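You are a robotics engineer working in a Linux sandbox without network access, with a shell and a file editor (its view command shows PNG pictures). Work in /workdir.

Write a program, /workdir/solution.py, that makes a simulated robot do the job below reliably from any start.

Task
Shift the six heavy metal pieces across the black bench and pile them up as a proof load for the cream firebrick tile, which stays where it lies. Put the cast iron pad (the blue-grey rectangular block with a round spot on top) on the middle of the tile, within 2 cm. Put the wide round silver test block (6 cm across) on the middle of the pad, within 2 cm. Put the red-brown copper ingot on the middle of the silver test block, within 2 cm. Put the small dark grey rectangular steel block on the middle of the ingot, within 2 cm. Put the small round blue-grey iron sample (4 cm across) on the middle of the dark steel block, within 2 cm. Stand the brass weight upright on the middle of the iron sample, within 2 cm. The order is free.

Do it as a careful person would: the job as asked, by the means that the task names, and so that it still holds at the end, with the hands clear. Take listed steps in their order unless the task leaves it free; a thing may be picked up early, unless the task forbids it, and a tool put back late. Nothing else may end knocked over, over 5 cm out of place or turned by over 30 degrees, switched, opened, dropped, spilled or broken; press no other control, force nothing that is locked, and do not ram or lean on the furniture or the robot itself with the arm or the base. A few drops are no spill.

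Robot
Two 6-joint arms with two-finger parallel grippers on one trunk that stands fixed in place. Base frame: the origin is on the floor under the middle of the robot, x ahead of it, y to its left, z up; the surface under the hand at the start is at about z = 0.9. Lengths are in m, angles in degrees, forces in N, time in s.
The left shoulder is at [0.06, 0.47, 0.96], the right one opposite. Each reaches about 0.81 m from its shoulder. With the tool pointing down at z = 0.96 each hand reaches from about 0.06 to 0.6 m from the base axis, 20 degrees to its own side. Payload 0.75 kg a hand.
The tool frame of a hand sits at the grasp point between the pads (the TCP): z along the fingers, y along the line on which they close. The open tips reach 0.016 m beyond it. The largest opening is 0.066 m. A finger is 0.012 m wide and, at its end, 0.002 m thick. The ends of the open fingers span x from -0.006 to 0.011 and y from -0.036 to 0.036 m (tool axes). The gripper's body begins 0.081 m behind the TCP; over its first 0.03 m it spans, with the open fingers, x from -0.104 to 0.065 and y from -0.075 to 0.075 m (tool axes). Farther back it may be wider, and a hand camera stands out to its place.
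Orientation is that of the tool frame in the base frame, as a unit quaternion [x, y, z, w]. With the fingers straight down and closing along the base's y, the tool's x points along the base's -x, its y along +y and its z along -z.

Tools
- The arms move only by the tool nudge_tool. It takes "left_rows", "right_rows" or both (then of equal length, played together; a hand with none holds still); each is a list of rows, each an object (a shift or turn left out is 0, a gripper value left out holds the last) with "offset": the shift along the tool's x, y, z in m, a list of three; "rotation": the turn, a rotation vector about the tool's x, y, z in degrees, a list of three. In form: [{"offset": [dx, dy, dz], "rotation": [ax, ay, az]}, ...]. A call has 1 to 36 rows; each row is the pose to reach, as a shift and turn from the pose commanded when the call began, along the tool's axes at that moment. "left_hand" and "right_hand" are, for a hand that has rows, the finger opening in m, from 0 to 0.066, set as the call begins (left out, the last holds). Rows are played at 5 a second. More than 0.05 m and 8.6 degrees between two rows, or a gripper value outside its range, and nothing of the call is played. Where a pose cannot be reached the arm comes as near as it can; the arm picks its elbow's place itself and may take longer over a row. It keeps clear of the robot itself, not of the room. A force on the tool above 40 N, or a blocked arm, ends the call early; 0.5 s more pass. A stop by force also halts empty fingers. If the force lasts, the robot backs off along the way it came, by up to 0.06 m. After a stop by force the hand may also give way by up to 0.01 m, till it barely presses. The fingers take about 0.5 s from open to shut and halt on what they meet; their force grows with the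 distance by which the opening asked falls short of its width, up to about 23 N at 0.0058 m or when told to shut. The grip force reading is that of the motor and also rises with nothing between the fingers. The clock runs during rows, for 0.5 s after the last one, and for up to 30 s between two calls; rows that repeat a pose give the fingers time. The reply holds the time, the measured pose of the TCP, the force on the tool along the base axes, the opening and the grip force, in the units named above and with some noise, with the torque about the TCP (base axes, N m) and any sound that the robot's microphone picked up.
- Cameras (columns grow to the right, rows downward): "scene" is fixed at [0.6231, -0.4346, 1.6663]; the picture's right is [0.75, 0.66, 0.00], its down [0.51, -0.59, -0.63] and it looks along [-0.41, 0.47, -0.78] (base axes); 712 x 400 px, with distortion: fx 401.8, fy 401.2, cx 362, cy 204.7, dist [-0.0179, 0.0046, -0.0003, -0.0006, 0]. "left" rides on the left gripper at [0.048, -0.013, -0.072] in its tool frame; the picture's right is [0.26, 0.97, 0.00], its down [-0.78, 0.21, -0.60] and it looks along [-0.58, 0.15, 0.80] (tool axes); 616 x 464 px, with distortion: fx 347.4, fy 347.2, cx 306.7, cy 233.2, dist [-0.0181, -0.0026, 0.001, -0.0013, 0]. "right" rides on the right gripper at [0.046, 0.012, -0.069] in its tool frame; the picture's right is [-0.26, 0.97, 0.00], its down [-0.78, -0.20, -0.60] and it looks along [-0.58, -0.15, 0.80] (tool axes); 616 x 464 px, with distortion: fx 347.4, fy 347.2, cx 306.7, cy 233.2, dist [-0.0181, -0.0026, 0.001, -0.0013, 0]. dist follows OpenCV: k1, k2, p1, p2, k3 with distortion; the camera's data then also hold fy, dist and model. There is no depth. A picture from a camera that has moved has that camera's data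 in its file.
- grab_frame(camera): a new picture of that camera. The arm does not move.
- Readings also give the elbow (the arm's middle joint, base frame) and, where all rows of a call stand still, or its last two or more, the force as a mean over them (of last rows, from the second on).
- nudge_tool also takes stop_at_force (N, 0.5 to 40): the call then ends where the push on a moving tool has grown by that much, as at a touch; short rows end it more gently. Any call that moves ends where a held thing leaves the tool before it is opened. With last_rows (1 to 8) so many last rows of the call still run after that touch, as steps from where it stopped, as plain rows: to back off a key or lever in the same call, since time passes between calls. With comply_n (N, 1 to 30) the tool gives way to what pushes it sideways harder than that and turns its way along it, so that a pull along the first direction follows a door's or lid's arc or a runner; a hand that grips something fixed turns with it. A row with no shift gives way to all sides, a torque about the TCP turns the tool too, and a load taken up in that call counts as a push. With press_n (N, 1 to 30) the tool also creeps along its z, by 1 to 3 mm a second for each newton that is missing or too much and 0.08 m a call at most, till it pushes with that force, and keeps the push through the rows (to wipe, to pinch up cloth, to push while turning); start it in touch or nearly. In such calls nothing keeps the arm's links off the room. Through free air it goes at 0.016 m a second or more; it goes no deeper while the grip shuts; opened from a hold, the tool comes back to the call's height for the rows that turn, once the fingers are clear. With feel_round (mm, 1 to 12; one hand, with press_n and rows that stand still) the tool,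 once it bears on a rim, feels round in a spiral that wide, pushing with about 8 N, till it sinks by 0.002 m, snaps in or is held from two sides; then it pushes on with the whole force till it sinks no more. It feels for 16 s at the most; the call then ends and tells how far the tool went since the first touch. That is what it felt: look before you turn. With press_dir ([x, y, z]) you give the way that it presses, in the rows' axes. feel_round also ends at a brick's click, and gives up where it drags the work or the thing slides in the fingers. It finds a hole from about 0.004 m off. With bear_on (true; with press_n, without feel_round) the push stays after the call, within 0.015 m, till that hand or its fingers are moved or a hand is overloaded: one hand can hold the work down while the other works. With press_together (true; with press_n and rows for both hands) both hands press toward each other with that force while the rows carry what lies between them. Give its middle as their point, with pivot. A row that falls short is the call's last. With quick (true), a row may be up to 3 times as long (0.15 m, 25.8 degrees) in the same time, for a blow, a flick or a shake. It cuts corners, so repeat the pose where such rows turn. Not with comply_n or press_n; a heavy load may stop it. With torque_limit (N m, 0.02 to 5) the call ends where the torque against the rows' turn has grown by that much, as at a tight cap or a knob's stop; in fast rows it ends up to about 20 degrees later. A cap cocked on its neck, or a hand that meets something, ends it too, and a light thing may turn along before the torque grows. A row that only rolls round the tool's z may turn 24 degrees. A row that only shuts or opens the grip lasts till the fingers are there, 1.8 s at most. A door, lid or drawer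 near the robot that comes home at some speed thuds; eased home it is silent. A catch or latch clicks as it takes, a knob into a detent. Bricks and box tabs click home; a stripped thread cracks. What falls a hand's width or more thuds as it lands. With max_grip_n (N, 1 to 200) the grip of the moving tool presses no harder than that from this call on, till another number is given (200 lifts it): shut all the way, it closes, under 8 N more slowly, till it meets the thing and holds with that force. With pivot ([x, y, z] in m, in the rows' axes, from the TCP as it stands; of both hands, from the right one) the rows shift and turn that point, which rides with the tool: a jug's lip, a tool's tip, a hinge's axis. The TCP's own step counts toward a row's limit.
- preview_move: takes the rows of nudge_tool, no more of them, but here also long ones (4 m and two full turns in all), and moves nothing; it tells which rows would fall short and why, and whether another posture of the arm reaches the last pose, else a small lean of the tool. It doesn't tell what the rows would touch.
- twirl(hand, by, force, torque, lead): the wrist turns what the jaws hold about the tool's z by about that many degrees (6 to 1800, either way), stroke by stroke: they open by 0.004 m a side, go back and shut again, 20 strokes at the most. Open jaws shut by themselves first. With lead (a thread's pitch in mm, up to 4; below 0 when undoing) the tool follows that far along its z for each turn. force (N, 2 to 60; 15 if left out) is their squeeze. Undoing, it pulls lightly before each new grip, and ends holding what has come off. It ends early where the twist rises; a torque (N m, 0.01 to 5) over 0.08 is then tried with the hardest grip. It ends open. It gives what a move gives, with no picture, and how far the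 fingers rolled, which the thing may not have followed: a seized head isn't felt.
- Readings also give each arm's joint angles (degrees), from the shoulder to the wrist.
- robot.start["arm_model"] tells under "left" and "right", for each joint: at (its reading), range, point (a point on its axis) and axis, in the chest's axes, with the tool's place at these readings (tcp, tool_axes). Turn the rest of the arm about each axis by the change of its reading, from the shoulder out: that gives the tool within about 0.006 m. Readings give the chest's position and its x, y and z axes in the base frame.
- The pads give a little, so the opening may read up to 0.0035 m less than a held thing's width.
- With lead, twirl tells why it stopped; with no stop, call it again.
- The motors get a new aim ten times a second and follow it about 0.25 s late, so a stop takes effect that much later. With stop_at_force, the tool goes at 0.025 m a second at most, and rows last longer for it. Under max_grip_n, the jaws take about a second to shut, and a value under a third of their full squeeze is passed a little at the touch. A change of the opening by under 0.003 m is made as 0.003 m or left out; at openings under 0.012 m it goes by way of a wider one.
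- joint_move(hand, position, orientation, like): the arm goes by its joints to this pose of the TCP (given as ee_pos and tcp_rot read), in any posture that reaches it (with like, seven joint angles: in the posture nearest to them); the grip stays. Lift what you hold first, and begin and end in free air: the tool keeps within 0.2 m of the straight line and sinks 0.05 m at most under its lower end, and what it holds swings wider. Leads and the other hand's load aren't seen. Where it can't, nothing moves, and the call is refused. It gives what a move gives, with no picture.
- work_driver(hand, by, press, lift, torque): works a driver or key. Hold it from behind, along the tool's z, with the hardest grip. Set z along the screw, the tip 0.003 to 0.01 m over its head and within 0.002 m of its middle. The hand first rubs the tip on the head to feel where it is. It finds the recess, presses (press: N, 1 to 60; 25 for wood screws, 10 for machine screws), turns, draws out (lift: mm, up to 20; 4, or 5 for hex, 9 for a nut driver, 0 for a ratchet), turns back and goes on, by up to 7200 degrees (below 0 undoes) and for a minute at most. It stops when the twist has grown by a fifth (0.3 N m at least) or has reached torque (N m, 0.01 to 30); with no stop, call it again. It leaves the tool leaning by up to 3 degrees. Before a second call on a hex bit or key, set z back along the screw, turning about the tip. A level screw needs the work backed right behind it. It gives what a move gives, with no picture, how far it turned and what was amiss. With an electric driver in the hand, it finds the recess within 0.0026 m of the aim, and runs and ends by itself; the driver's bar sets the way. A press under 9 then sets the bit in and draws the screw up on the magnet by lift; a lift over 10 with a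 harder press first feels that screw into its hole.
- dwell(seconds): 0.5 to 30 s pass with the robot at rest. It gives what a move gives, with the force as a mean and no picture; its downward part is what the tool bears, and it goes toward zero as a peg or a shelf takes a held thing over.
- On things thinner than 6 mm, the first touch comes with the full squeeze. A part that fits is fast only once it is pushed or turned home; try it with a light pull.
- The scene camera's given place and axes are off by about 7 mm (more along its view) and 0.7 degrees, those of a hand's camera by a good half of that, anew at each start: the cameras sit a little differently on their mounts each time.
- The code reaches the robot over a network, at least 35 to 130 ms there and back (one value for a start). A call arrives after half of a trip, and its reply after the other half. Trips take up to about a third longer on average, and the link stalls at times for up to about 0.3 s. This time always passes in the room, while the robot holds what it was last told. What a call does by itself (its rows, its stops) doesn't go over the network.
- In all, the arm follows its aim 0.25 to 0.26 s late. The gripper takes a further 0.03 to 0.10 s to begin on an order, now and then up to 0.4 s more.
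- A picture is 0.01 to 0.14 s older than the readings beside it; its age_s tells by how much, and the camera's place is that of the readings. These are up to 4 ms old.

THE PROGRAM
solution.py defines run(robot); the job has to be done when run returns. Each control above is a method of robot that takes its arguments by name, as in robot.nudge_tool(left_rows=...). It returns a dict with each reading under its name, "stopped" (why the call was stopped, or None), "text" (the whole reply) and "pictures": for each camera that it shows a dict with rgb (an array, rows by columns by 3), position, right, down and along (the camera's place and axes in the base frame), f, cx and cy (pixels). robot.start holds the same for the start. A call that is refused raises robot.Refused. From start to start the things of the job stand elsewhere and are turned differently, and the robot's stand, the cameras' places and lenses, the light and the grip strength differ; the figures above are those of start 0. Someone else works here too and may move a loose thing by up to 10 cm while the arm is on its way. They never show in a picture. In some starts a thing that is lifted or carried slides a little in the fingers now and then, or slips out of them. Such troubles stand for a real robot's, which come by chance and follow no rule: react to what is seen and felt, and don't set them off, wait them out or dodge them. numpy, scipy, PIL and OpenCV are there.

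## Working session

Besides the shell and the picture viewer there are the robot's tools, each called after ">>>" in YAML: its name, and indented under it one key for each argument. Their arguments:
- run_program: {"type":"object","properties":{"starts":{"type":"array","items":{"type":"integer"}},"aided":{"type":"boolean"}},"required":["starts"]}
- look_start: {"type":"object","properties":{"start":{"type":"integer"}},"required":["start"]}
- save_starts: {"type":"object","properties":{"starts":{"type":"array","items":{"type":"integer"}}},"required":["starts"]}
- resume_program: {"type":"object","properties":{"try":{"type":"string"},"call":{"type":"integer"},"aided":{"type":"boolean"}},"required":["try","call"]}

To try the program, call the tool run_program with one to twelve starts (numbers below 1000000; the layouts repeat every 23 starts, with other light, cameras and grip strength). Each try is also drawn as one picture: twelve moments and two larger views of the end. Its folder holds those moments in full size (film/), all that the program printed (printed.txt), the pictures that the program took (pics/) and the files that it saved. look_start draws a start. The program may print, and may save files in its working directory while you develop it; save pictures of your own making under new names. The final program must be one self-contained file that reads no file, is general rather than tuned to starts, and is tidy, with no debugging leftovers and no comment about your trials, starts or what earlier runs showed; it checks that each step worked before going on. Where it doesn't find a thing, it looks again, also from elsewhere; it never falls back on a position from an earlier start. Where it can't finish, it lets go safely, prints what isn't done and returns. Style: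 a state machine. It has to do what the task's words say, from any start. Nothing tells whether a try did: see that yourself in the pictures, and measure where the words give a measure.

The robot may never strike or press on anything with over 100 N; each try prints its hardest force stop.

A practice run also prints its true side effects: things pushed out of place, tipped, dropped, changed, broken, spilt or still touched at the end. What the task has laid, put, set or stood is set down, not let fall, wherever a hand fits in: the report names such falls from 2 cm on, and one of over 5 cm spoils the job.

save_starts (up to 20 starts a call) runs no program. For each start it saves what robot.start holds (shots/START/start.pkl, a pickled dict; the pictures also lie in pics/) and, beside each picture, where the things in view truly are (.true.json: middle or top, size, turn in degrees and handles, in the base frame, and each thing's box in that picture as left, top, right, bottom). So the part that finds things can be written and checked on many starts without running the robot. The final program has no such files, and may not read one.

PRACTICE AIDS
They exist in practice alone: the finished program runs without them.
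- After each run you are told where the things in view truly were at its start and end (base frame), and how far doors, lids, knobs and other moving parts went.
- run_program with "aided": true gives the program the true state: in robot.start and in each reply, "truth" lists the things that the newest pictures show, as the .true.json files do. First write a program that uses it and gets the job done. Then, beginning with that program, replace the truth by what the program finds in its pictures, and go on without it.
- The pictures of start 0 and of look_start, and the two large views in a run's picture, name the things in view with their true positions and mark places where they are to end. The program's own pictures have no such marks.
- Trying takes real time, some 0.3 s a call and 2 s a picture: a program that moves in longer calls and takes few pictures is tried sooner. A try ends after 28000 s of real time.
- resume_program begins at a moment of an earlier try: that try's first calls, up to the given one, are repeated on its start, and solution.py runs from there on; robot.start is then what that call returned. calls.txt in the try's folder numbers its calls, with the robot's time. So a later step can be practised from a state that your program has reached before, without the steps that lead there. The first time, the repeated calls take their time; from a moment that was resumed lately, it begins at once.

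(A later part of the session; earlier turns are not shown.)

```bash
cd /workdir && cat src/2_vision.py
```

```text
# ------------------------------------------------------------------ pictures

# Bounds on log(red / green), log(blue / green) and the mean level of a top face.
COLOURS = {"cream": ((-0.20, -0.30, 70), (0.22, 0.22, 256)),
           "silver": ((-0.20, -0.22, 70), (0.20, 0.25, 256)),
           "blue-grey": ((-0.28, -0.10, 65), (0.12, 0.32, 256)),
           "dark grey": ((-0.18, -0.28, 35), (0.22, 0.14, 215)),
           "red-brown": ((0.35, -1.00, 25), (0.98, -0.18, 220)),
           "brass": ((0.03, -1.60, 30), (0.42, -0.33, 230)),
           "red": ((0.50, -0.30, 25), (2.50, 0.30, 220))}
WORK_AREA = np.array([[0.2, -0.55], [0.82, 0.5]])
CELL = 0.002
DIRECTIONS = 12


@dataclass
class Fit:
    """A model laid on a picture, as a twist from where it was expected."""
    frame: np.ndarray
    twist: np.ndarray
    expected: np.ndarray
    spread: np.ndarray
    top_match: float = 1.0
    contour_match: float = 1.0
    share: float = 1.0

    @property
    def match(self):
        return max(self.top_match, self.contour_match)

    @property
    def surprise(self):
        return self.twist @ np.linalg.solve(self.expected, self.twist)


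@dataclass
class Outline:
    """The points of a model's edges that show in a view. Off the contour a
    rounded edge may seem to lie anywhere within the slack."""
    points: np.ndarray
    tangents: np.ndarray
    on_top: np.ndarray
    on_contour: np.ndarray
    share: float = 1.0
    slack: float = 0.0


class View:
    """One picture, freed of distortion, and the pose it was taken from."""

    def __init__(self, picture):
        self.focal = np.array([picture["f"], picture.get("fy", picture["f"])])
        self.centre = np.array([picture["cx"], picture["cy"]])
        rgb = np.asarray(picture["rgb"], np.float32)
        self.size = np.array(rgb.shape[1::-1])
        matrix = np.r_[np.c_[np.diag(self.focal), self.centre], [Z]]
        maps = cv2.initUndistortRectifyMap(matrix, np.array(picture.get("dist", np.zeros(5)), float),
                                           None, matrix, rgb.shape[1::-1], cv2.CV_32FC1)
        rgb = cv2.remap(rgb, *maps, cv2.INTER_LINEAR, borderMode=cv2.BORDER_REPLICATE)
        self.image = cv2.GaussianBlur(rgb, (0, 0), 0.7)
        axes = np.array([picture["right"], picture["down"], picture["along"]]).T
        self.reported = pose(picture["position"], Rotation.from_matrix(axes).as_matrix())
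        self.camera = self.reported
        self.covered = np.zeros(rgb.shape[:2], np.uint8)
        self.edge_list = None

    @property
    def eye(self):
        return self.camera[:3, 3]

    def pixels(self, points):
        local = (points - self.eye) @ self.camera[:3, :3]
        return local[..., :2] / np.maximum(local[..., 2:], 0.003) * self.focal + self.centre

    def rays(self, pixels):
        flat = (pixels - self.centre) / self.focal
        return unit(np.c_[flat, np.ones(len(flat))] @ self.camera[:3, :3].T)

    def at_height(self, pixels, height):
        rays = self.rays(pixels)
        return self.eye + rays * (height - self.eye[2]) / np.minimum(rays[:, 2:], -0.02)

    def cover_fingers(self, tool, opening):
        for side in (-1, 1):
            corners = np.array([[x, side * (finger_gap(opening) / 2 + y), z]
                                for z, *section in FINGER for x in section[:2] for y in section[2:]])
            outline = cv2.convexHull(self.pixels(carried(tool, corners)).astype(np.int32))
            cv2.fillConvexPoly(self.covered, outline, 1)
        self.covered = cv2.dilate(self.covered, np.ones((7, 7), np.uint8))

    def shows(self, points, blockers=()):
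        pixels = self.pixels(points)
        inside = ((pixels > 4) & (pixels < self.size - 5)).all(-1)
        inside &= (points - self.eye) @ self.camera[:3, 2] > 0.02
        cells = np.where(inside[..., None], pixels, 0).astype(int)
        inside &= self.covered[cells[..., 1], cells[..., 0]] == 0
        if len(blockers) and inside.any():
            inside[inside] = ~hidden(self.eye, points[inside], blockers)
        return inside

    def colours(self, pixels):
        pixels = pixels.astype(np.float32)
        return cv2.remap(self.image, pixels[..., 0], pixels[..., 1], cv2.INTER_LINEAR,
                         borderMode=cv2.BORDER_REPLICATE)

    def top_colours(self, kind, frame, blockers):
        rim, normals = kind.body.rim(0.004)
        points = carried(frame, 0.95 * rim - (kind.body.bevel + 0.0025) * normals + kind.body.top * Z)
        points = points[self.shows(points, blockers)]
        return self.colours(self.pixels(points)[None])[0] + 1 if len(points) > 2 else None

    def has_colour(self, kind, frame, blockers=()):
        """Whether the thing's top, as far as it shows, evenly has the kind's colour."""
        colours = self.top_colours(kind, frame, blockers)
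        if colours is None:
            return False
        red, green, blue = middle = np.median(colours, axis=0)
        found = np.array([np.log(red / green), np.log(blue / green), middle.mean()])
        least, most = COLOURS[kind.colour]
        even = np.linalg.norm(colours - middle, axis=1) < 0.33 * np.linalg.norm(middle)
        return bool(((found >= least) & (found <= most)).all() and even.mean() > 0.65)

    def stands_out(self, kind, frame, blockers, on_bench):
        """Whether most of the thing's surround differs from its top. The bench is darker."""
        outline = self.outline_of(kind, blockers)(frame)
        pixels = self.pixels(outline.points[outline.on_contour])
        middle = self.pixels(frame[:3, 3] + kind.height / 2 * Z)
        around = self.colours((pixels + 7 * unit(pixels - middle))[None])[0]
        top = np.median(self.top_colours(kind, frame, blockers), axis=0)
        if on_bench and kind not in (INGOT, WEIGHT, MOUNT):
            return (around.max(axis=1) < 0.85 * top.max()).mean() > 0.7
        return (np.linalg.norm(around - top, axis=1) > 0.07 * np.linalg.norm(top)).mean() > 0.8

    def edges_across(self, pixels, normals, reach):
        """The offsets and slopes of the edges on short lines through the pixels.
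        A thin line, with the same colour on both sides, is no edge."""
        steps = np.arange(-reach - 4, reach + 4.01, 0.5)
        across = pixels[:, None] + steps[:, None] * normals[:, None]
        along = 1.5 * normals[:, None, ::-1] * [1, -1]
        profile = sum(self.colours(across + k * along) for k in (-1, 0, 1)) / 3
        slope = np.linalg.norm(profile[:, 8:-6] - profile[:, 6:-8], axis=2) / np.sqrt(3)
        contrast = np.linalg.norm(profile[:, 16:] - profile[:, :-16], axis=2) / np.sqrt(3)
        before, here, after = slope[:, :-2], slope[:, 1:-1], slope[:, 2:]
        peak = (here > before) & (here >= after)
        offsets = steps[8:-8] + 0.25 * (before - after) / np.minimum(before - 2 * here + after, -1e-6)
        return np.where(peak, offsets, 0), np.minimum(here, contrast / 2.5) * peak

    def fit(self, outline, frame, expected, start=None, reach=None):
        """Lay an outline on the picture's edges.

        The outline is a function of the model's frame. Expected is the covariance
        of the twist from the frame to the truth. The matches are the shares of
        the top rim and of the contour that have found an edge.
        """
        twist = np.zeros(6) if start is None else twist_between(frame, start)
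        stiffness = np.linalg.inv(expected)
        fine_passes = 0
        while fine_passes < 2:
            current = twisted(frame, twist)
            shown = outline(current)
            points, tangents = shown.points, shown.tangents
            if shown.on_top.sum() < 8 or shown.on_contour.sum() < 8:
                return None
            pixels = self.pixels(points)
            normals = unit(self.pixels(points + 1e-4 * tangents) - pixels)[:, ::-1] * [1, -1]
            depth = (points - self.eye) @ self.camera[:3, 2]
            pull = np.c_[normals * self.focal, -(normals * (pixels - self.centre)).sum(1)]
            pull = pull @ self.camera[:3, :3].T / depth[:, None]
            jacobian = np.c_[pull, np.cross(points - current[:3, 3], pull)]
            slack = ~shown.on_contour * shown.slack * self.focal[0] / depth
            if reach is None:
                blur = np.sqrt(((jacobian @ expected) * jacobian).sum(1).mean())
                reach = int(np.clip(2.5 * blur + 2, 5, 20))
            offsets, slopes = self.edges_across(pixels, normals, reach)
            strength = slopes ** 2 / (slopes ** 2 + 25)
            step = np.zeros(6)
            for width in reach * np.array([0.5, 0.45, 0.4, 0.35, 0.3]):
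                likely = strength * np.exp(-0.5 * ((offsets - (jacobian @ step)[:, None]) / width) ** 2)
                total = likely.sum(1)
                target = (likely * offsets).sum(1) / np.maximum(total, 1e-9)
                weight = total / (total + 0.25) / (max(2.0, width ** 2) + 4 * slack ** 2)
                information = stiffness + jacobian.T @ (jacobian * weight[:, None])
                step = np.linalg.solve(information, jacobian.T @ (weight * target) - stiffness @ twist)
            twist = twist + step
            fine_passes += reach <= 3
            reach = max(3, int(reach * 0.6))
        offsets, slopes = self.edges_across(pixels, normals, 6)
        close = np.abs(offsets - (jacobian @ step)[:, None]) < 1.1 + slack[:, None]
        matched = np.clip((slopes * close).max(1) / 2 - 0.75, 0, 1)
        return Fit(twisted(frame, twist), twist, expected, np.linalg.inv(information),
                   matched[shown.on_top].mean(), matched[shown.on_contour].mean(), shown.share)

    def outline_of(self, kind, blockers):
        """The kind's outline as a function of its frame."""
        def outline(frame):
            eye = carried(np.linalg.inv(frame), self.eye[None])[0]
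            step = np.clip(np.linalg.norm(eye) / 70, 0.002, 0.004)
            groups = []
            for part in kind.parts:
                points, tangents, contour = part.edges(eye, step)
                top = (points[:, 2] > part.top - 1.3 * part.bevel) & (np.abs(tangents[:, 2]) < 0.5)
                free = ~hidden(eye, points, [other.solid(-0.001) for other in kind.parts
                                             if other.bottom > part.bottom])
                groups.append((points[free], tangents[free], top[free], contour[free]))
            points, tangents, top, contour = (np.concatenate(column) for column in zip(*groups))
            points, tangents = carried(frame, points), tangents @ frame[:3, :3].T
            shown = self.shows(points, blockers)
            return Outline(points[shown], tangents[shown], top[shown], contour[shown],
                           (shown & top).sum() / max(top.sum(), 1), 0.5 * kind.body.bevel)
        return outline

    def edge_points(self):
        """All edge pixels, with a step along each edge and its strength."""
        if self.edge_list is None:
            slopes = np.stack([cv2.Sobel(self.image, -1, *order) / 8 for order in ((1, 0), (0, 1))], -1)
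            channel = np.linalg.norm(slopes, axis=-1).argmax(-1)
            slopes = np.take_along_axis(slopes, channel[..., None, None], 2)[:, :, 0]
            scaled = (16 * slopes).astype(np.int16)
            ridge = cv2.Canny(scaled[..., 0].copy(), scaled[..., 1].copy(), 32, 48, L2gradient=True)
            rows, columns = np.nonzero((ridge > 0) & (self.covered == 0))
            slopes = slopes[rows, columns]
            self.edge_list = (np.c_[columns, rows], unit(slopes)[:, ::-1] * [1, -1],
                              np.clip(np.linalg.norm(slopes, axis=1) / 4 - 0.4, 0, 1))
        return self.edge_list

    def candidates(self, kind, level, area):
        """Scores and frames where the kind's top rim fits, its foot on that level."""
        height = level + kind.body.top
        margin = int(kind.body.length / CELL * 0.62) + 1
        origin = area[0] - margin * CELL
        shape = ((area[1] - area[0]) / CELL).astype(int)
        padded = shape + 2 * margin

        pixels, along, strength = self.edge_points()
        points = self.at_height(pixels, height)[:, :2]
        along = self.at_height(pixels + along, height)[:, :2] - points
        cells = np.round((points - origin) / CELL).astype(int)
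        inside = ((cells >= 0) & (cells < padded)).all(1)
        sector = np.arctan2(along[inside, 1], along[inside, 0]) / np.pi * DIRECTIONS
        maps = np.zeros((DIRECTIONS, *padded), np.float32)
        for nearest in (np.floor(sector), np.ceil(sector)):
            np.maximum.at(maps, (nearest.astype(int) % DIRECTIONS, *cells[inside].T), strength[inside])
        grid = np.stack([*np.indices(padded), np.zeros(padded)], -1) * CELL + [*origin, height]
        unseen = 0.3 * ~self.shows(grid)
        maps = [np.maximum(cv2.GaussianBlur(cv2.dilate(layer, np.ones((3, 3))), (0, 0), 0.7), unseen)
                .astype(np.float32) for layer in maps]

        rim, normals = kind.body.rim((kind.body.length + kind.body.width) / 16)
        turns = 1 if kind.body.round else int(np.pi * kind.body.length / 0.008)
        yaws = np.arange(turns) * np.pi / turns
        scores = np.zeros((turns, *shape), np.float32)
        for score, yaw in zip(scores, yaws):
            offsets = np.round(carried(turn(Z, yaw), rim)[:, :2] / CELL).astype(int) + margin
            sectors = (np.arctan2(normals[:, 1], normals[:, 0]) + yaw + np.pi / 2) / np.pi * DIRECTIONS
            for (row, column), sector in zip(offsets, np.round(sectors).astype(int) % DIRECTIONS):
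                score += maps[sector][row:row + shape[0], column:column + shape[1]]
        best = scores.max(0) / len(rim)
        found = []
        for cell in np.argwhere((best >= cv2.dilate(best, np.ones((7, 7)))) & (best > 0.5)):
            yaw = yaws[scores[:, cell[0], cell[1]].argmax()]
            frame = pose([*(area[0] + cell * CELL), level]) @ turn(Z, yaw)
            if self.has_colour(kind, frame):
                found.append((float(best[cell[0], cell[1]]), frame))
        return found

    def blue_buttons(self):
        """Pixels of the blue spots that have a red switch to their right."""
        red, green, blue = np.moveaxis(self.image + 8, -1, 0)
        mask = (blue > 1.8 * red) & (blue > 1.15 * green) & (blue > 70) & (self.covered == 0)
        _, _, stats, centres = cv2.connectedComponentsWithStats(mask.astype(np.uint8))
        result = []
        for area, pixel in zip(stats[1:, cv2.CC_STAT_AREA], centres[1:]):
            point = self.at_height(pixel[None], BENCH + BLUE_BUTTON[2])[0]
            size = np.sqrt(area) * np.linalg.norm(point - self.eye) / self.focal[0]
            around = np.mgrid[0:1, -2:3, -2:3].reshape(3, -1).T * 0.004
            switch = self.colours(self.pixels(point - BLUE_BUTTON + RED_SWITCH + around)[None])[0] + 8
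            whole = self.shows(point + 2.5 * around[[0, 4, 20, 24]] * 0.6).all()
            if whole and 0.009 < size < 0.024 and (switch[:, 0] > 1.9 * switch[:, 1]).mean() > 0.15:
                result.append(pixel)
        return result


def finger_edges():
    """Points and tangents on the edges of the open fingers that a hand camera sees."""
    near_tip, far_tip = (0.0108, 0.0333, 0.016), (-0.0014, 0.0330, 0.0155)
    points, tangents = [], []
    for start, end, count in ((near_tip, far_tip, 8), (far_tip, (-0.0175, 0.0374, -0.030), 24),
                              ((0.0086, 0.0361, 0.014), (0.014, 0.047, -0.012), 20)):
        for mirror in ((1, 1, 1), (1, -1, 1)):
            points.append(np.linspace(start, end, count + 2)[1:-1] * mirror)
            tangents.append(np.tile(unit(np.subtract(end, start)) * mirror, (count, 1)))
    return np.vstack(points), np.vstack(tangents)


def fit_fingers(view, mount):
    """How the open fingers lie to the camera, as a twist in the camera's axes
    from where the nominal mount has them. The view's pose is the identity."""
    points, tangents = finger_edges()
    points, tangents = carried(np.linalg.inv(mount), points), tangents @ mount[:3, :3]
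    pixels = view.pixels(points)
    normals = unit(view.pixels(points + 1e-4 * tangents) - pixels)[:, ::-1] * [1, -1]
    slopes = np.stack([cv2.Sobel(view.image, -1, *order) / 8 for order in ((1, 0), (0, 1))], -1)
    shifts = np.mgrid[-0.0105:0.0106:0.00075, -0.0105:0.0106:0.00075, -0.027:0.0271:0.0015].reshape(3, -1).T
    scores, maps = np.zeros(len(shifts)), {}
    for point, normal in zip(points, normals):
        sector = int(round(np.arctan2(normal[1], normal[0]) / np.pi * DIRECTIONS)) % DIRECTIONS
        if sector not in maps:
            across = np.linalg.norm(slopes @ normal, axis=-1)
            along = np.linalg.norm(slopes @ (normal[::-1] * [1, -1]), axis=-1)
            maps[sector] = cv2.GaussianBlur(np.clip((across - 1.5 * along - 2) / 10, 0, 1), (0, 0), 2)
        cells = np.clip(np.round(view.pixels(point + shifts)), 0, view.size - 1).astype(int)
        scores += maps[sector][cells[:, 1], cells[:, 0]]

    def outline(frame):
        every = np.ones(len(points), bool)
        return Outline(carried(frame, points), tangents @ frame[:3, :3].T, every, every)

    expected = np.diag(np.array([0.004, 0.004, 0.009, 0.005, 0.005, 0.005]) ** 2)
    return view.fit(outline, np.eye(4), expected, pose(shifts[scores.argmax()]), reach=7)
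```

```bash
cd /workdir && cat src/3_belief.py
```

```text
# ------------------------------------------------------------------ what is known

class Filter:
    """A Kalman filter whose state grows as things are entered."""

    def __init__(self):
        self.mean = np.zeros(0)
        self.spread = np.zeros((0, 0))

    def enter(self, count):
        slot = np.arange(count) + len(self.mean)
        self.mean = np.pad(self.mean, (0, count))
        self.spread = np.pad(self.spread, (0, count))
        return slot

    def restart(self, slot, values, spread):
        self.mean[slot] = values
        self.spread[slot] = 0
        self.spread[:, slot] = 0
        self.spread[np.ix_(slot, slot)] = spread

    def fade(self, slot, kept, deviation):
        """Let these values wander: only the kept share of them lasts."""
        self.mean[slot] *= kept
        self.spread[slot] *= kept
        self.spread[:, slot] *= kept
        self.spread[slot, slot] += (1 - kept ** 2) * deviation ** 2

    def update(self, sensitivity, fit):
        gain = np.linalg.solve(fit.expected, sensitivity @ self.spread).T
        self.mean += gain @ fit.twist
        self.spread -= gain @ (fit.expected - fit.spread) @ gain.T
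        self.spread = (self.spread + self.spread.T) / 2


class Calibration:
    """Where a hand and its camera truly are. Each joint's reading is off by a
    constant, by a share of its angle, by a give under weight and by a small
    rest that changes with the posture; the camera sits askew on its mount."""
    DEVIATIONS = np.r_[np.full(6, 2.5 * DEG), np.full(6, 0.012),
                       np.array([0.01, 0.1, 0.2, 0.4, 0.4, 0.2]) * DEG, np.full(6, 0.15 * DEG)]
    USUAL = np.array([0, 50, 60, 0, 85, 0]) * DEG

    def __init__(self, kalman, arm, mount):
        self.kalman, self.arm, self.nominal_mount = kalman, arm, mount
        self.joint_slot, self.mount_slot = kalman.enter(24), kalman.enter(6)
        self.load = 0.0
        kalman.restart(self.joint_slot, 0, np.diag(self.DEVIATIONS ** 2))

    def terms(self, joints):
        torque = sum(self.arm.torques(joints, self.load))
        return np.hstack([np.eye(6), np.diag(joints - self.USUAL), np.diag(torque), np.eye(6)])

    def error(self, joints):
        return self.terms(joints) @ self.kalman.mean[self.joint_slot]

    def tool(self, joints):
        """The true pose of the tool at these joint readings."""
        return self.arm.tool(joints + self.error(joints))

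    def readings(self, tool):
        """The joint readings at which the tool truly has this pose."""
        true = self.arm.solve(tool)
        return true - self.error(true - self.error(true))

    def mount(self):
        return self.nominal_mount @ twisted(np.eye(4), self.kalman.mean[self.mount_slot])

    def joints_of(self, view):
        return self.arm.solve(view.reported @ np.linalg.inv(self.nominal_mount))

    def aim(self, view):
        view.camera = self.tool(self.joints_of(view)) @ self.mount()

    def moved(self, before, after):
        kept = np.exp(-np.linalg.norm(after - before) / 0.6)
        self.kalman.fade(self.joint_slot[18:], kept, self.DEVIATIONS[18:])

    def sensitivity(self, view, point):
        """How a thing at that point seems to move as the filter's state changes."""
        joints = self.joints_of(view)
        result = np.zeros((6, len(self.kalman.mean)))
        result[:, self.joint_slot] = -self.arm.jacobian(joints + self.error(joints), point) @ self.terms(joints)
        result[:, self.mount_slot] = -lever(point - view.eye) @ np.kron(np.eye(2), view.camera[:3, :3])
        return result

    def find_mount(self, views):
        """Measure the camera's mount by the open fingers, which stay sharp in
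        the mean of pictures from several places. Tells whether that worked."""
        mean = copy.copy(views[0])
        mean.image = np.mean([view.image for view in views], axis=0)
        mean.camera = np.eye(4)
        fit = fit_fingers(mean, self.nominal_mount)
        twist = twist_between(np.eye(4), np.linalg.inv(fit.frame))
        self.kalman.restart(self.mount_slot, twist, fit.spread + np.diag([2.5e-7] * 3 + [0] * 3))
        return fit.match > 0.6


class Thing:
    """A loose thing: its x, y and yaw are in the filter, its foot is on a level."""

    def __init__(self, kalman, kind):
        self.kalman, self.kind, self.slot = kalman, kind, kalman.enter(3)
        self.level = BENCH
        self.known = False
        self.doubts = 0

    @property
    def place(self):
        return self.kalman.mean[self.slot[:2]]

    @property
    def frame(self):
        yaw = 0 if self.kind.body.round else self.kalman.mean[self.slot[2]]
        return pose([*self.place, self.level]) @ turn(Z, yaw)

    @property
    def top(self):
        return self.level + self.kind.height

    def solids(self, shrink=0.0):
        return [placed(part.solid(shrink), self.frame) for part in self.kind.parts]

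    def put(self, frame, level, deviation):
        spread = np.diag([deviation, deviation, 15 * deviation]) ** 2
        self.kalman.restart(self.slot, [*frame[:2, 3], heading(frame)], spread)
        self.level, self.known, self.doubts = level, True, 0


class Sight(Enum):
    SEEN = auto()
    MISSING = auto()
    OUT_OF_VIEW = auto()


class World:
    """The things on the bench, as the hand cameras have shown them."""
    PLANAR = np.eye(6)[:, [0, 1, 5]]

    def __init__(self):
        self.kalman = Filter()
        self.things = {kind: Thing(self.kalman, kind) for kind in PILE + (MOUNT,)}
        self.microscope_slot = self.kalman.enter(2)
        self.microscope_known = False

    @property
    def microscope(self):
        return np.r_[self.kalman.mean[self.microscope_slot], BENCH]

    def known(self, without=None):
        return [thing for thing in self.things.values() if thing.known and thing is not without]

    def fixed_solids(self):
        if not self.microscope_known:
            return []
        return [placed(solid, pose(self.microscope)) for solid in fixtures()]

    def blockers(self, without=None):
        """What may hide a thing. Another's solid is cut off a little above its
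        foot and below its top, so that it does not hide what it touches."""
        solids = self.fixed_solids()
        for thing in self.known(without):
            for solid in thing.solids(-0.0015):
                solid[np.abs(solid[:, 2]) > 0.9, 3] += 0.003
                solids.append(solid)
        return solids

    def study(self, calibration, view, extra_blockers=(), held=None):
        """Measure all things in the view; search it for those not where expected."""
        sights = {}
        things = [thing for thing in self.things.values() if thing is not held]
        for thing in things:
            sights[thing.kind] = self.follow(calibration, view, thing, extra_blockers)
        for thing in things:
            lost = not thing.known or thing.doubts > 0 or self.unsure(calibration, view)
            if sights[thing.kind] is not Sight.SEEN and lost:
                if self.search(calibration, view, thing, extra_blockers):
                    sights[thing.kind] = Sight.SEEN
        if not self.unsure(calibration, view):
            self.find_microscope(calibration, view)
        return sights

    def unsure(self, calibration, view):
        """Whether the camera's height and slant are known too poorly for a search on one level."""
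        tilt = calibration.sensitivity(view, view.eye)[2:5]
        deviations = np.sqrt(np.diag(tilt @ self.kalman.spread @ tilt.T))
        return bool((deviations > [0.006, 1.5 * DEG, 1.5 * DEG]).any())

    def expectation(self, calibration, view, thing, frame, anew):
        """The sensitivity of a thing's apparent pose and the covariance of that pose."""
        sensitivity = calibration.sensitivity(view, frame[:3, 3])
        sight = frame[:3, 3] - view.eye
        noise = np.diag([0.0005] * 3 + [0.5 * DEG] * 3) ** 2
        noise[:3, :3] += np.outer(sight, sight) * (0.0004 / thing.kind.body.length) ** 2
        if anew:
            noise += self.PLANAR @ np.diag([0.03, 0.03, 15 * 0.03]) ** 2 @ self.PLANAR.T
        else:
            sensitivity[:, thing.slot] = self.PLANAR
        return sensitivity, sensitivity @ self.kalman.spread @ sensitivity.T + noise

    def follow(self, calibration, view, thing, extra_blockers, start=None):
        """Measure a thing near where it is expected."""
        if not thing.known or (start is None and self.unsure(calibration, view)):
            return Sight.OUT_OF_VIEW
        calibration.aim(view)
        if start is not None and thing.kind.body.round:
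            start = start @ turn(Z, -heading(start))
        blockers = self.blockers(thing) + list(extra_blockers)
        outline = view.outline_of(thing.kind, blockers)
        share = outline(thing.frame if start is None else start).share
        if share < 0.25:
            return Sight.OUT_OF_VIEW
        sensitivity, expected = self.expectation(calibration, view, thing, thing.frame, False)
        fit = view.fit(outline, thing.frame, expected, start, None if start is None else 4)
        if fit and fit.match > 0.66 and fit.surprise < 30 and view.has_colour(thing.kind, fit.frame, blockers):
            self.kalman.update(sensitivity, fit)
            calibration.aim(view)
            thing.doubts = 0
            return Sight.SEEN
        if share < 0.45:
            return Sight.OUT_OF_VIEW
        thing.doubts += 1
        return Sight.MISSING

    def bench_area(self):
        if not self.microscope_known:
            return WORK_AREA
        return np.array([self.microscope[:2] + [BENCH_FRONT, BENCH_RIGHT], WORK_AREA[1]])

    def supports(self, thing):
        """The levels that the thing may lie on, each with its area."""
        result = [(BENCH, self.bench_area())]
        if thing.kind in PILE[1:]:
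            for other in self.known(thing):
                if other.kind is TILE or other.level > BENCH:
                    reach = other.kind.body.length / 2 + 0.008
                    result.append((other.top, other.place + np.array([[-reach], [reach]])))
        return result

    def clashes(self, thing, frame):
        """Whether the thing would lie inside something else that is surely there."""
        points = carried(frame, thing.kind.hull() * [0.6, 0.6, 0.5] + thing.kind.height / 4 * Z)
        solids = self.fixed_solids() + [solid for other in self.known(thing) if other.doubts == 0
                                        for solid in other.solids()]
        return any(((points @ solid[:, :3].T + solid[:, 3]).max(1) < 0).any() for solid in solids)

    def search(self, calibration, view, thing, extra_blockers):
        """Look for a thing all over the view, and enter it where it is found."""
        kind = thing.kind
        calibration.aim(view)
        unsure = self.unsure(calibration, view)
        if unsure and kind not in (TILE, PAD, TEST_BLOCK, INGOT):
            return False
        found = []
        for level, area in self.supports(thing)[:1 if unsure else None]:
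            for height in level + np.arange(-0.03, 0.031, 0.012) if unsure else (level,):
                if view.eye[2] > height + kind.body.top + 0.015:
                    found += [(score, level, start) for score, start in view.candidates(kind, height, area)]
        blockers = self.blockers(thing) + list(extra_blockers)
        outline = view.outline_of(kind, blockers)
        best, best_merit = None, 0.0
        for _, level, start in sorted(found, key=lambda entry: -entry[0])[:8]:
            frame = on_level(start, level)
            expected = self.expectation(calibration, view, thing, frame, True)[1]
            reach = int(np.clip((3.0 if unsure else 1.5) / np.linalg.norm(start[:3, 3] - view.eye), 5, 16))
            fit = view.fit(outline, frame, expected, start, reach)
            if fit is None or fit.match < 0.82 or fit.surprise > 25:
                continue
            both = (fit.top_match + fit.contour_match) / 2
            if unsure:
                sound = both > 0.8 and fit.share > 0.85
            else:
                sound = (both > 0.72 and fit.share > 0.58 and np.trace(fit.spread[:2, :2]) < 0.006 ** 2
                         and not self.clashes(thing, on_level(fit.frame, level)))
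            merit = both + fit.share / 4 - fit.surprise / 200
            if (sound and merit > best_merit and view.has_colour(kind, fit.frame, blockers)
                    and view.stands_out(kind, fit.frame, blockers, level == BENCH)):
                best, best_merit = (level, fit.frame), merit
        if best is None:
            return False
        level, frame = best
        if thing.known and level == thing.level:
            if frame[:3, 0] @ thing.frame[:3, 0] < 0:
                frame = frame @ turn(Z, np.pi)
            if self.follow(calibration, view, thing, extra_blockers, frame) is Sight.SEEN:
                return True
        thing.put(frame, level, 0.03)
        return self.follow(calibration, view, thing, extra_blockers, frame) is Sight.SEEN

    def find_microscope(self, calibration, view):
        """Measure the microscope's place by its blue button."""
        for pixel in view.blue_buttons():
            point = view.at_height(pixel[None], BENCH + BLUE_BUTTON[2])[0]
            if not self.microscope_known and ((point[:2] > WORK_AREA[0]) & (point[:2] < WORK_AREA[1])).all():
                self.kalman.restart(self.microscope_slot, (point - BLUE_BUTTON)[:2], np.eye(2) * 0.03 ** 2)
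                self.microscope_known = True
            button = self.microscope + BLUE_BUTTON
            ray = view.rays(pixel[None])[0]
            sensitivity = calibration.sensitivity(view, button)[:3]
            sensitivity[:2, self.microscope_slot] = np.eye(2)
            expected = sensitivity @ self.kalman.spread @ sensitivity.T + np.eye(3) * 0.002 ** 2
            information = (np.eye(3) - np.outer(ray, ray)) / 0.001 ** 2
            spread = np.linalg.inv(np.linalg.inv(expected) + information)
            fit = Fit(None, spread @ information @ (view.eye - button), expected, spread)
            if self.microscope_known and fit.surprise < 12:
                self.kalman.update(sensitivity, fit)
                calibration.aim(view)
```

```bash
cd /workdir && cat src/4_planning.py && cat dev/t8.py dev/ld.py dev/ed.py
```

```text
# ------------------------------------------------------------------ planning

HOVER = 0.07
ABOVE = 0.03
TIP_CLEARANCE = 0.004
YAWS = np.arange(-180, 180, 15) * DEG
TILTS = np.arange(-40, 41, 10) * DEG


def shortfall(value, wanted, scale):
    return (np.maximum(wanted - value, 0) / scale) ** 2


def opening_for(gap):
    return min(FULL_OPENING, gap / 1.058 + 0.003)


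def grip_width(kind, grip):
    """The thing's width along the line on which the fingers close."""
    return kind.body.width if abs(grip[1, 1]) > 0.7 else kind.body.length


def release_opening(width):
    return opening_for(width + 0.016)


def grips(kind):
    """Tool poses, in the thing's frame, that hold it over its middle."""
    if kind.body.round:
        yaws = YAWS
    else:
        yaws = np.arange(0, 360, 90 if kind.body.length < 0.06 else 180) * DEG
    tools = (pose(kind.grip_height * Z) @ pointing_down(yaws[:, None], TILTS) @ pose(-GRIP_POINT)).reshape(-1, 4, 4)
    spheres = hand_spheres(FULL_OPENING)
    lowest = (carried(tools, spheres[:, :3])[..., 2] - spheres[:, 3]).min(axis=1)
    return pose(np.outer(np.maximum(TIP_CLEARANCE - lowest, 0), Z)) @ tools


def slant(tools):
    return np.arccos(np.clip(-tools[..., 2, 2], -1, 1))


def sweep(tools, shifts):
    """For each tool, poses along a shift of its own or one common to all."""
    return pose(np.linspace(0, 1, 5)[:, None] * np.reshape(shifts, (-1, 1, 3))) @ tools[:, None]


class Space:
    """The room that one arm has: the bench, the fixed things and the loose ones."""
    LINK_RADIUS = 0.038

    def __init__(self, world, arm, without=None):
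        self.world, self.arm = world, arm
        fixed = world.fixed_solids() + [placed(prism(0.09, -0.1, 0.03, 8), pose(arm.shoulder))]
        loose = [solid for thing in world.known(without) for solid in thing.solids()]
        solids = [np.array([[0, 0, 1, -BENCH]])] + fixed + loose
        self.planes = np.vstack(solids).astype(np.float32)
        self.ends = np.cumsum([0] + [len(solid) for solid in solids])
        counts = [1, len(fixed), len(loose)]
        self.needed = np.repeat([0.002, 0.005, 0.001], counts)
        self.wanted = np.repeat([0.002, 0.028, 0.011], counts)
        self.passing = np.repeat([0.018, 0.018, 0.014], counts)

    def gaps(self, centres, radii=0.0):
        """For each set of spheres, the least gap to each solid."""
        flat = centres.reshape(-1, 3).astype(np.float32)
        values = self.planes[:, :3] @ flat.T + self.planes[:, 3:]
        outside = np.array([values[a:b].max(axis=0) for a, b in zip(self.ends, self.ends[1:])])
        outside = outside.reshape(len(self.ends) - 1, *centres.shape[:-1]) - radii
        return np.moveaxis(outside.min(axis=-1), 0, -1)

    def arm_gaps(self, tools, opening):
        spheres = hand_spheres(opening)
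        links = self.arm.link_spheres(self.arm.solve(tools))
        return np.minimum(self.gaps(carried(tools, spheres[:, :3]), spheres[:, 3]),
                          self.gaps(links, self.LINK_RADIUS))

    def all_gaps(self, tools, opening, load):
        gaps = self.arm_gaps(tools, opening)
        return gaps if load is None else np.minimum(gaps, self.gaps(carried(tools, load)))

    def stroke_costs(self, strokes, opening, load=None):
        """How awkward short, slow strokes are; infinite for those that can't be
        made. A load may be near what it is near at the start of its stroke."""
        joints = self.arm.solve(strokes)
        room = self.arm.room(joints).min(axis=1)
        smooth = np.abs(np.diff(joints, axis=1)).max(axis=(1, 2)) < 0.6
        costs = np.full(len(strokes), np.inf)
        able = np.flatnonzero((room > 2 * DEG) & smooth)
        if len(able):
            gaps = self.arm_gaps(strokes[able], opening).min(axis=1)
            free = (gaps > self.needed).all(axis=1)
            if load is not None:
                load_gaps = self.gaps(carried(strokes[able], load))
                free &= (load_gaps > np.minimum(self.needed + 0.002, load_gaps[:, :1] - 0.0003)).all(axis=(1, 2))
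            tight = shortfall(gaps, self.wanted, 0.55 * self.wanted).max(axis=1)
            costs[able[free]] = (2 * tight + shortfall(room[able], 16 * DEG, 10 * DEG))[free]
        return costs

    def exposure(self, tools, load):
        """How bad it would be to lose the load at these poses: high up, or off the bench."""
        if load is None:
            return np.zeros(len(tools))
        foot = carried(tools, load[:1])[:, 0]
        off_bench = (foot[:, :2] < self.world.bench_area()[0] + 0.025).any(axis=1)
        return 12 * np.maximum(foot[:, 2] - BENCH, 0) + 6 * off_bench

    def leg_cost(self, first, second, opening, load, margins, least_room):
        tools = np.r_[[first], line(first, second, 0.012, 5 * DEG)]
        joints = self.arm.solve(tools)
        if self.arm.room(joints).min() < least_room or np.abs(np.diff(joints, axis=0)).max() > 0.35:
            return np.inf
        gaps = self.all_gaps(tools, opening, load)
        if (gaps < margins).any():
            return np.inf
        near = shortfall(gaps, 2 * self.passing, self.passing).max(axis=1)
        return self.length(first, second) * (1 + (near + self.exposure(tools, load)).mean()) + 0.03

    @staticmethod
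    def length(first, second):
        cosine = ((first[..., :3, :3] * second[..., :3, :3]).sum(axis=(-1, -2)) - 1) / 2
        return np.hypot(np.linalg.norm(first[..., :3, 3] - second[..., :3, 3], axis=-1),
                        0.08 * np.arccos(np.clip(cosine, -1, 1)))

    def waypoints(self, start, goal, loaded, count):
        """Poses to pass through: beside, behind and over both ends, and some at random."""
        random = np.random.default_rng(count)
        ends = np.array([start, goal])
        towards = (goal - start)[:3, 3] * [1, 1, 0]
        poses = [pose(way + rise * Z) @ end
                 for end, sign in zip(ends, (1, -1))
                 for way in (0 * X, -0.05 * X, sign * 0.11 * unit(towards))
                 for rise in (0, 0.03, 0.06, 0.12, sign * (goal - start)[2, 3])]
        for _ in range(count):
            end = ends[random.integers(2)]
            place = start[:3, 3] + random.uniform(-0.1, 1.1) * (goal - start)[:3, 3]
            place += random.uniform([-0.14, -0.08, -0.05], [0.04, 0.08, 0.15])
            rotation = turn(Z, random.uniform(-np.pi, np.pi) * random.random()) @ end
            if not loaded and random.random() < 0.5:
                rotation = pointing_down(random.uniform(-np.pi, np.pi), random.uniform(-0.4, 0.4))
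            poses.append(pose(place, rotation[:3, :3]))
        return np.array(poses)

    def route(self, start, goal, opening, load=None):
        """The poses to pass from start to goal, in straight legs; None without a way."""
        for count in (50, 250):
            nodes = self.waypoints(start, goal, load is not None, count)
            nodes = nodes[self.arm.room(self.arm.solve(nodes)) > 4 * DEG]
            if len(nodes):
                nodes = nodes[(self.all_gaps(nodes, opening, load) > self.passing).all(axis=1)]
            path = self.search(np.r_[[start, goal], nodes], opening, load, 4 * count)
            if path is not None:
                return path
        return None

    def search(self, nodes, opening, load, rounds):
        """The cheapest way from the first node to the second. A leg is checked
        only once it lies on the way that seems the cheapest."""
        margins = np.minimum(self.passing, self.all_gaps(nodes, opening, load) - 0.0015)
        joints = self.arm.solve(nodes)
        rooms = np.minimum(self.arm.room(joints) - 0.5 * DEG, 1 * DEG)
        exposure = self.exposure(nodes, load)
        costs = self.length(nodes[:, None], nodes) * (1 + (exposure[:, None] + exposure) / 2) + 0.03
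        costs[np.abs(joints[:, None, 5] - joints[:, 5]) > 175 * DEG] = np.inf
        checked = np.zeros(costs.shape, bool)
        best, best_cost = None, np.inf
        for _ in range(rounds):
            totals, before = dijkstra(costs, indices=0, return_predecessors=True)
            if 1.15 * totals[1] >= best_cost:
                break
            path = [1]
            while path[-1] != 0:
                path.append(before[path[-1]])
            for a, b in zip(path, path[1:]):
                if not checked[a, b]:
                    checked[a, b] = checked[b, a] = True
                    costs[a, b] = costs[b, a] = self.leg_cost(
                        nodes[a], nodes[b], opening, load, margins[[a, b]].min(axis=0), rooms[[a, b]].min())
            cost = costs[path[1:], path[:-1]].sum()
            if cost < best_cost:
                best, best_cost = nodes[path[-2::-1]], cost
        return best


@dataclass
class Goal:
    """Where a piece is to go: on the middle of another thing, or on the bench."""
    support: Thing = None
    spot: np.ndarray = None

    def frame(self, yaw):
        if self.support is None:
            return pose([*self.spot, BENCH]) @ turn(Z, yaw)
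        return pose([*self.support.place, self.support.top]) @ turn(Z, yaw)


@dataclass
class Pick:
    """A way to take a thing up. The shifts lead away from the grip."""
    grip: np.ndarray
    opening: float
    hover: np.ndarray
    lift: tuple
    cost: float


@dataclass
class Setting:
    """A way to set a held thing down, and the shift on which the hand leaves it."""
    yaw: float
    retreat: np.ndarray
    cost: float


def picks(space, kind, frame):
    """The ways to take up a thing that lies at this frame, the best first."""
    local = grips(kind)
    tools = frame @ local
    widths = np.array([grip_width(kind, grip) for grip in local])
    radial = unit((tools[:, :3, 3] - space.arm.shoulder) * [1, 1, 0])
    result = []
    for index in np.flatnonzero(space.arm.room(space.arm.solve(tools)) > 2 * DEG):
        tool, width = tools[index], widths[index]
        lean = slant(tool) / (30 * DEG)
        ways = np.array([-tool[:3, 2], unit(Z - tool[:3, 2]), Z])
        options = []
        for opening in {opening_for(width + 2 * side) for side in (0.009, 0.006, 0.004)}:
            side = (finger_gap(opening) - width) / 2
            costs = space.stroke_costs(sweep(np.array([tool] * 3), HOVER * ways), opening)
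            costs += lean ** 2 * np.array([0, 0.6, 2])
            costs += shortfall(side, 0.009, 0.005) * (1 + 2 * (tool[:3, 1] @ radial[index]) ** 2)
            options.append((costs.min(), opening, ways[costs.argmin()]))
        cost, opening, way = min(options, key=lambda option: option[0])
        if cost == np.inf:
            continue
        load = carried(np.linalg.inv(local[index]), kind.hull())
        for extra, lift in ((0, (ABOVE * Z,)), (0.2, (ABOVE / way[2] * way,)), (2, (-0.024 * X, ABOVE * Z)),
                            (3, (-0.04 * X, ABOVE * Z))):
            starts = pose(np.cumsum([0 * X, *lift[:-1]], axis=0)) @ tool
            extra += space.stroke_costs(sweep(starts, np.array(lift)), opening_for(width), load).max() / 4
            if extra < np.inf:
                result.append(Pick(local[index], opening, HOVER * way, lift, cost + extra + lean ** 2))
                break
    return sorted(result, key=lambda pick: pick.cost)


def best_setting(space, kind, grip, width, goal, coming_from):
    """The best way to set down a thing that is held with this grip; None without one."""
    yaws = YAWS + (heading(goal.support.frame) if goal.support else 0)
    tools = goal.frame(yaws) @ grip
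    opening = release_opening(width)
    load = carried(np.linalg.inv(grip), kind.hull())
    costs = space.stroke_costs(sweep(tools, (ABOVE + 0.01) * Z), opening, load)
    if costs.min() == np.inf:
        return None
    retreats = HOVER * np.stack([-tools[:, :3, 2], np.tile(Z, (len(tools), 1))])
    leaving = np.array([space.stroke_costs(sweep(tools, shifts), opening) for shifts in retreats])
    leaving[1] += 0.5
    costs += leaving.min(axis=0) / 2
    if goal.support and not (kind.body.round or goal.support.kind.body.round):
        costs += 1.2 * np.sin(YAWS) ** 2
    roll = space.arm.solve(tools)[:, 5] - space.arm.solve(coming_from)[5]
    costs += 0.8 * (roll / np.pi) ** 2
    index = costs.argmin()
    if costs[index] == np.inf:
        return None
    return Setting(yaws[index], retreats[leaving[:, index].argmin(), index], costs[index])


def best_transfer(space, kind, frame, ways, goal):
    """Of these ways to take a thing up, the best that also brings it to the goal."""
    best = (np.inf, None, None)
    for pick in ways:
        if pick.cost >= best[0]:
            break
        setting = best_setting(space, kind, pick.grip, grip_width(kind, pick.grip), goal, frame @ pick.grip)
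        if setting and pick.cost + setting.cost < best[0]:
            best = (pick.cost + setting.cost, pick, setting)
    return best


def free_spots(space, kind, shoulders):
    """Some clear places on the bench, those that the shoulders reach well first."""
    low, high = space.world.bench_area()
    radius = np.hypot(kind.body.length, kind.body.width) / 2
    spots = np.mgrid[low[0] + radius + 0.015:high[0]:0.01, low[1] + radius + 0.015:high[1]:0.01].reshape(2, -1).T
    points = np.c_[spots, np.full(len(spots), BENCH)][:, None] + np.outer([0.01, 0.04], Z)
    clear = space.gaps(points)[:, 1:].min(axis=1) - radius
    reach = np.linalg.norm(spots[:, None] - np.array(shoulders)[:, :2], axis=2).max(axis=1)
    costs = shortfall(clear, 0.05, 0.02) + shortfall(-reach, -0.45, 0.08)
    result = []
    for index in np.argsort(costs):
        if clear[index] > 0.012 and all(np.linalg.norm(spots[index] - spot) > 0.03 for spot in result):
            result.append(spots[index])
        if len(result) == 8:
            break
    return result


def viewpoints(space, mount, point, present, used):
    """Tool poses that show the point clear of the fingers, the best first.
    Those near a camera place that has been used come last."""
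    sight = mount[:3, :3] @ unit(np.array([0, -0.33, 1]))
    rotations = pointing_down(YAWS[:, None], np.arange(-45, 31, 15) * DEG).reshape(-1, 4, 4)
    tools = np.concatenate([pose(point) @ rotations @ pose(-distance * sight - mount[:3, 3])
                            for distance in (0.2, 0.26, 0.33)])
    tools = tools[space.arm.room(space.arm.solve(tools)) > 6 * DEG]
    if len(tools):
        tools = tools[(space.arm_gaps(tools, FULL_OPENING) > space.passing + 0.012).all(axis=1)]
    eyes = (tools @ mount)[:, :3, 3]
    around = point + 0.025 * np.array([X, Y, -X, -Y])
    blockers = [solid for solid in space.world.blockers()
                if (solid[:, :3] @ point + solid[:, 3]).max() > 0.012]
    distances = np.linalg.norm(eyes - point, axis=1)
    costs = (((eyes - point)[:, 2] / distances - 0.85) / 0.15) ** 2 + 8 * distances
    costs += 2 * space.length(tools, present) + 3 * sum(hidden(spot, eyes, blockers) for spot in around) / 4
    for eye in used:
        costs += shortfall(np.linalg.norm(eyes - eye, axis=1), 0.16, 0.08)
    return tools[np.argsort(costs)]
exec(open('dev/ld.py').read())
def mk(s):
    st=pickle.load(open(f'shots/{s}/start.pkl','rb'));th={}
    for k in(s,s+23):
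        if k<40: th.update(truth(k))
    w=World()
    if 'microscope lamp knob' in th: o=np.array(th['microscope lamp knob']['centre'][:2])+[.011,-.05]
    else: o=np.array(th['focus knob']['centre'][:2])+[-.07,.1]
    w.kalman.mean[w.microscope_slot]=o;w.microscope_known=True
    for nm,k in TN.items():
        if nm in th: w.things[k].put(pose(th[nm]['centre'])@turn(Z,th[nm]['yaw']*DEG),BENCH,0.001)
    return st,w,{h:Arm(st['arm_model'][h],np.array(st['chest position'])) for h in('left','right')}
def desc(T): return 'y%.0f t%.0f'%(np.arctan2(-T[0,1],T[1,1])/DEG,np.arcsin(-T[2,0])/DEG)
if __name__=='__main__':
  for s in map(int,sys.argv[1:]):
    st,w,arms=mk(s);o='%2d'%s;t0=time.time()
    for sup,k in zip(PILE,PILE[1:]):
        t=w.things[k];goal=Goal(w.things[sup])
        if not t.known: o+=' | %s unknown'%k.name[:3];t.put(goal.frame(0),goal.support.top,.001);continue
        res={}
        for h,a in arms.items():
            sp=Space(w,a,t);ways=picks(sp,k,t.frame);res[h]=(best_transfer(sp,k,t.frame,ways,goal),ways)
        h=min(res,key=lambda h:res[h][0][0]);c,p,se=res[h][0]
        o+=' | %s %s %.1f'%(k.name.split()[-1][:3] if k is not STEEL else 'ste',h[0],c)
        if c>6: o+=' (pick '+' '.join('%.1f'%(res[g][1][0].cost if res[g][1] else 99) for g in arms)+')'
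        elif len(p.lift)>1:o+=' slide'
        t.put(goal.frame(se.yaw if se else 0),goal.support.top,.001)
    print(o,'%.0fs'%(time.time()-t0),flush=True)
import pickle,time,sys,glob,json
for f in sorted(glob.glob('/workdir/src/[0-9]*.py')): exec(compile(open(f).read(),f,'exec'))
np.set_printoptions(suppress=True,precision=4,linewidth=200)
TN={'cast iron pad':PAD,'firebrick tile':TILE,'hardness test block':TEST_BLOCK,'copper ingot sample':INGOT,'steel block':STEEL,'spark sample':SAMPLE,'brass weight':WEIGHT,'specimen mount':MOUNT}
def rd(r,h): return pose(r[h+'_ee_pos'],Rotation.from_quat(r[h+'_tcp_rot']).as_matrix())
def truth(s):
    th={}
    for c in('scene','left','right'):
        for t in json.load(open(f'/workdir/shots/{s}/pics/000_{c}.true.json'))['things']: th[t['name']]=t
    return th
def sub(f,a,b,n=1):
    s=open(f).read()
    assert s.count(a)>=1 and (n==0 or s.count(a)==n),(f,s.count(a),a[:70])
    open(f,'w').write(s.replace(a,b))
def cut(f,a,b,new):
    s=open(f).read();i=s.index(a);j=s.index(b,i+1) if b else len(s)
    assert s.count(a)==1,(s.count(a),a)
    open(f,'w').write(s[:i]+new+s[j:])
G,V,B,P,M,J=['/workdir/src/'+n for n in('1_geometry.py','2_vision.py','3_belief.py','4_planning.py','5_motion.py','6_job.py')]
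```

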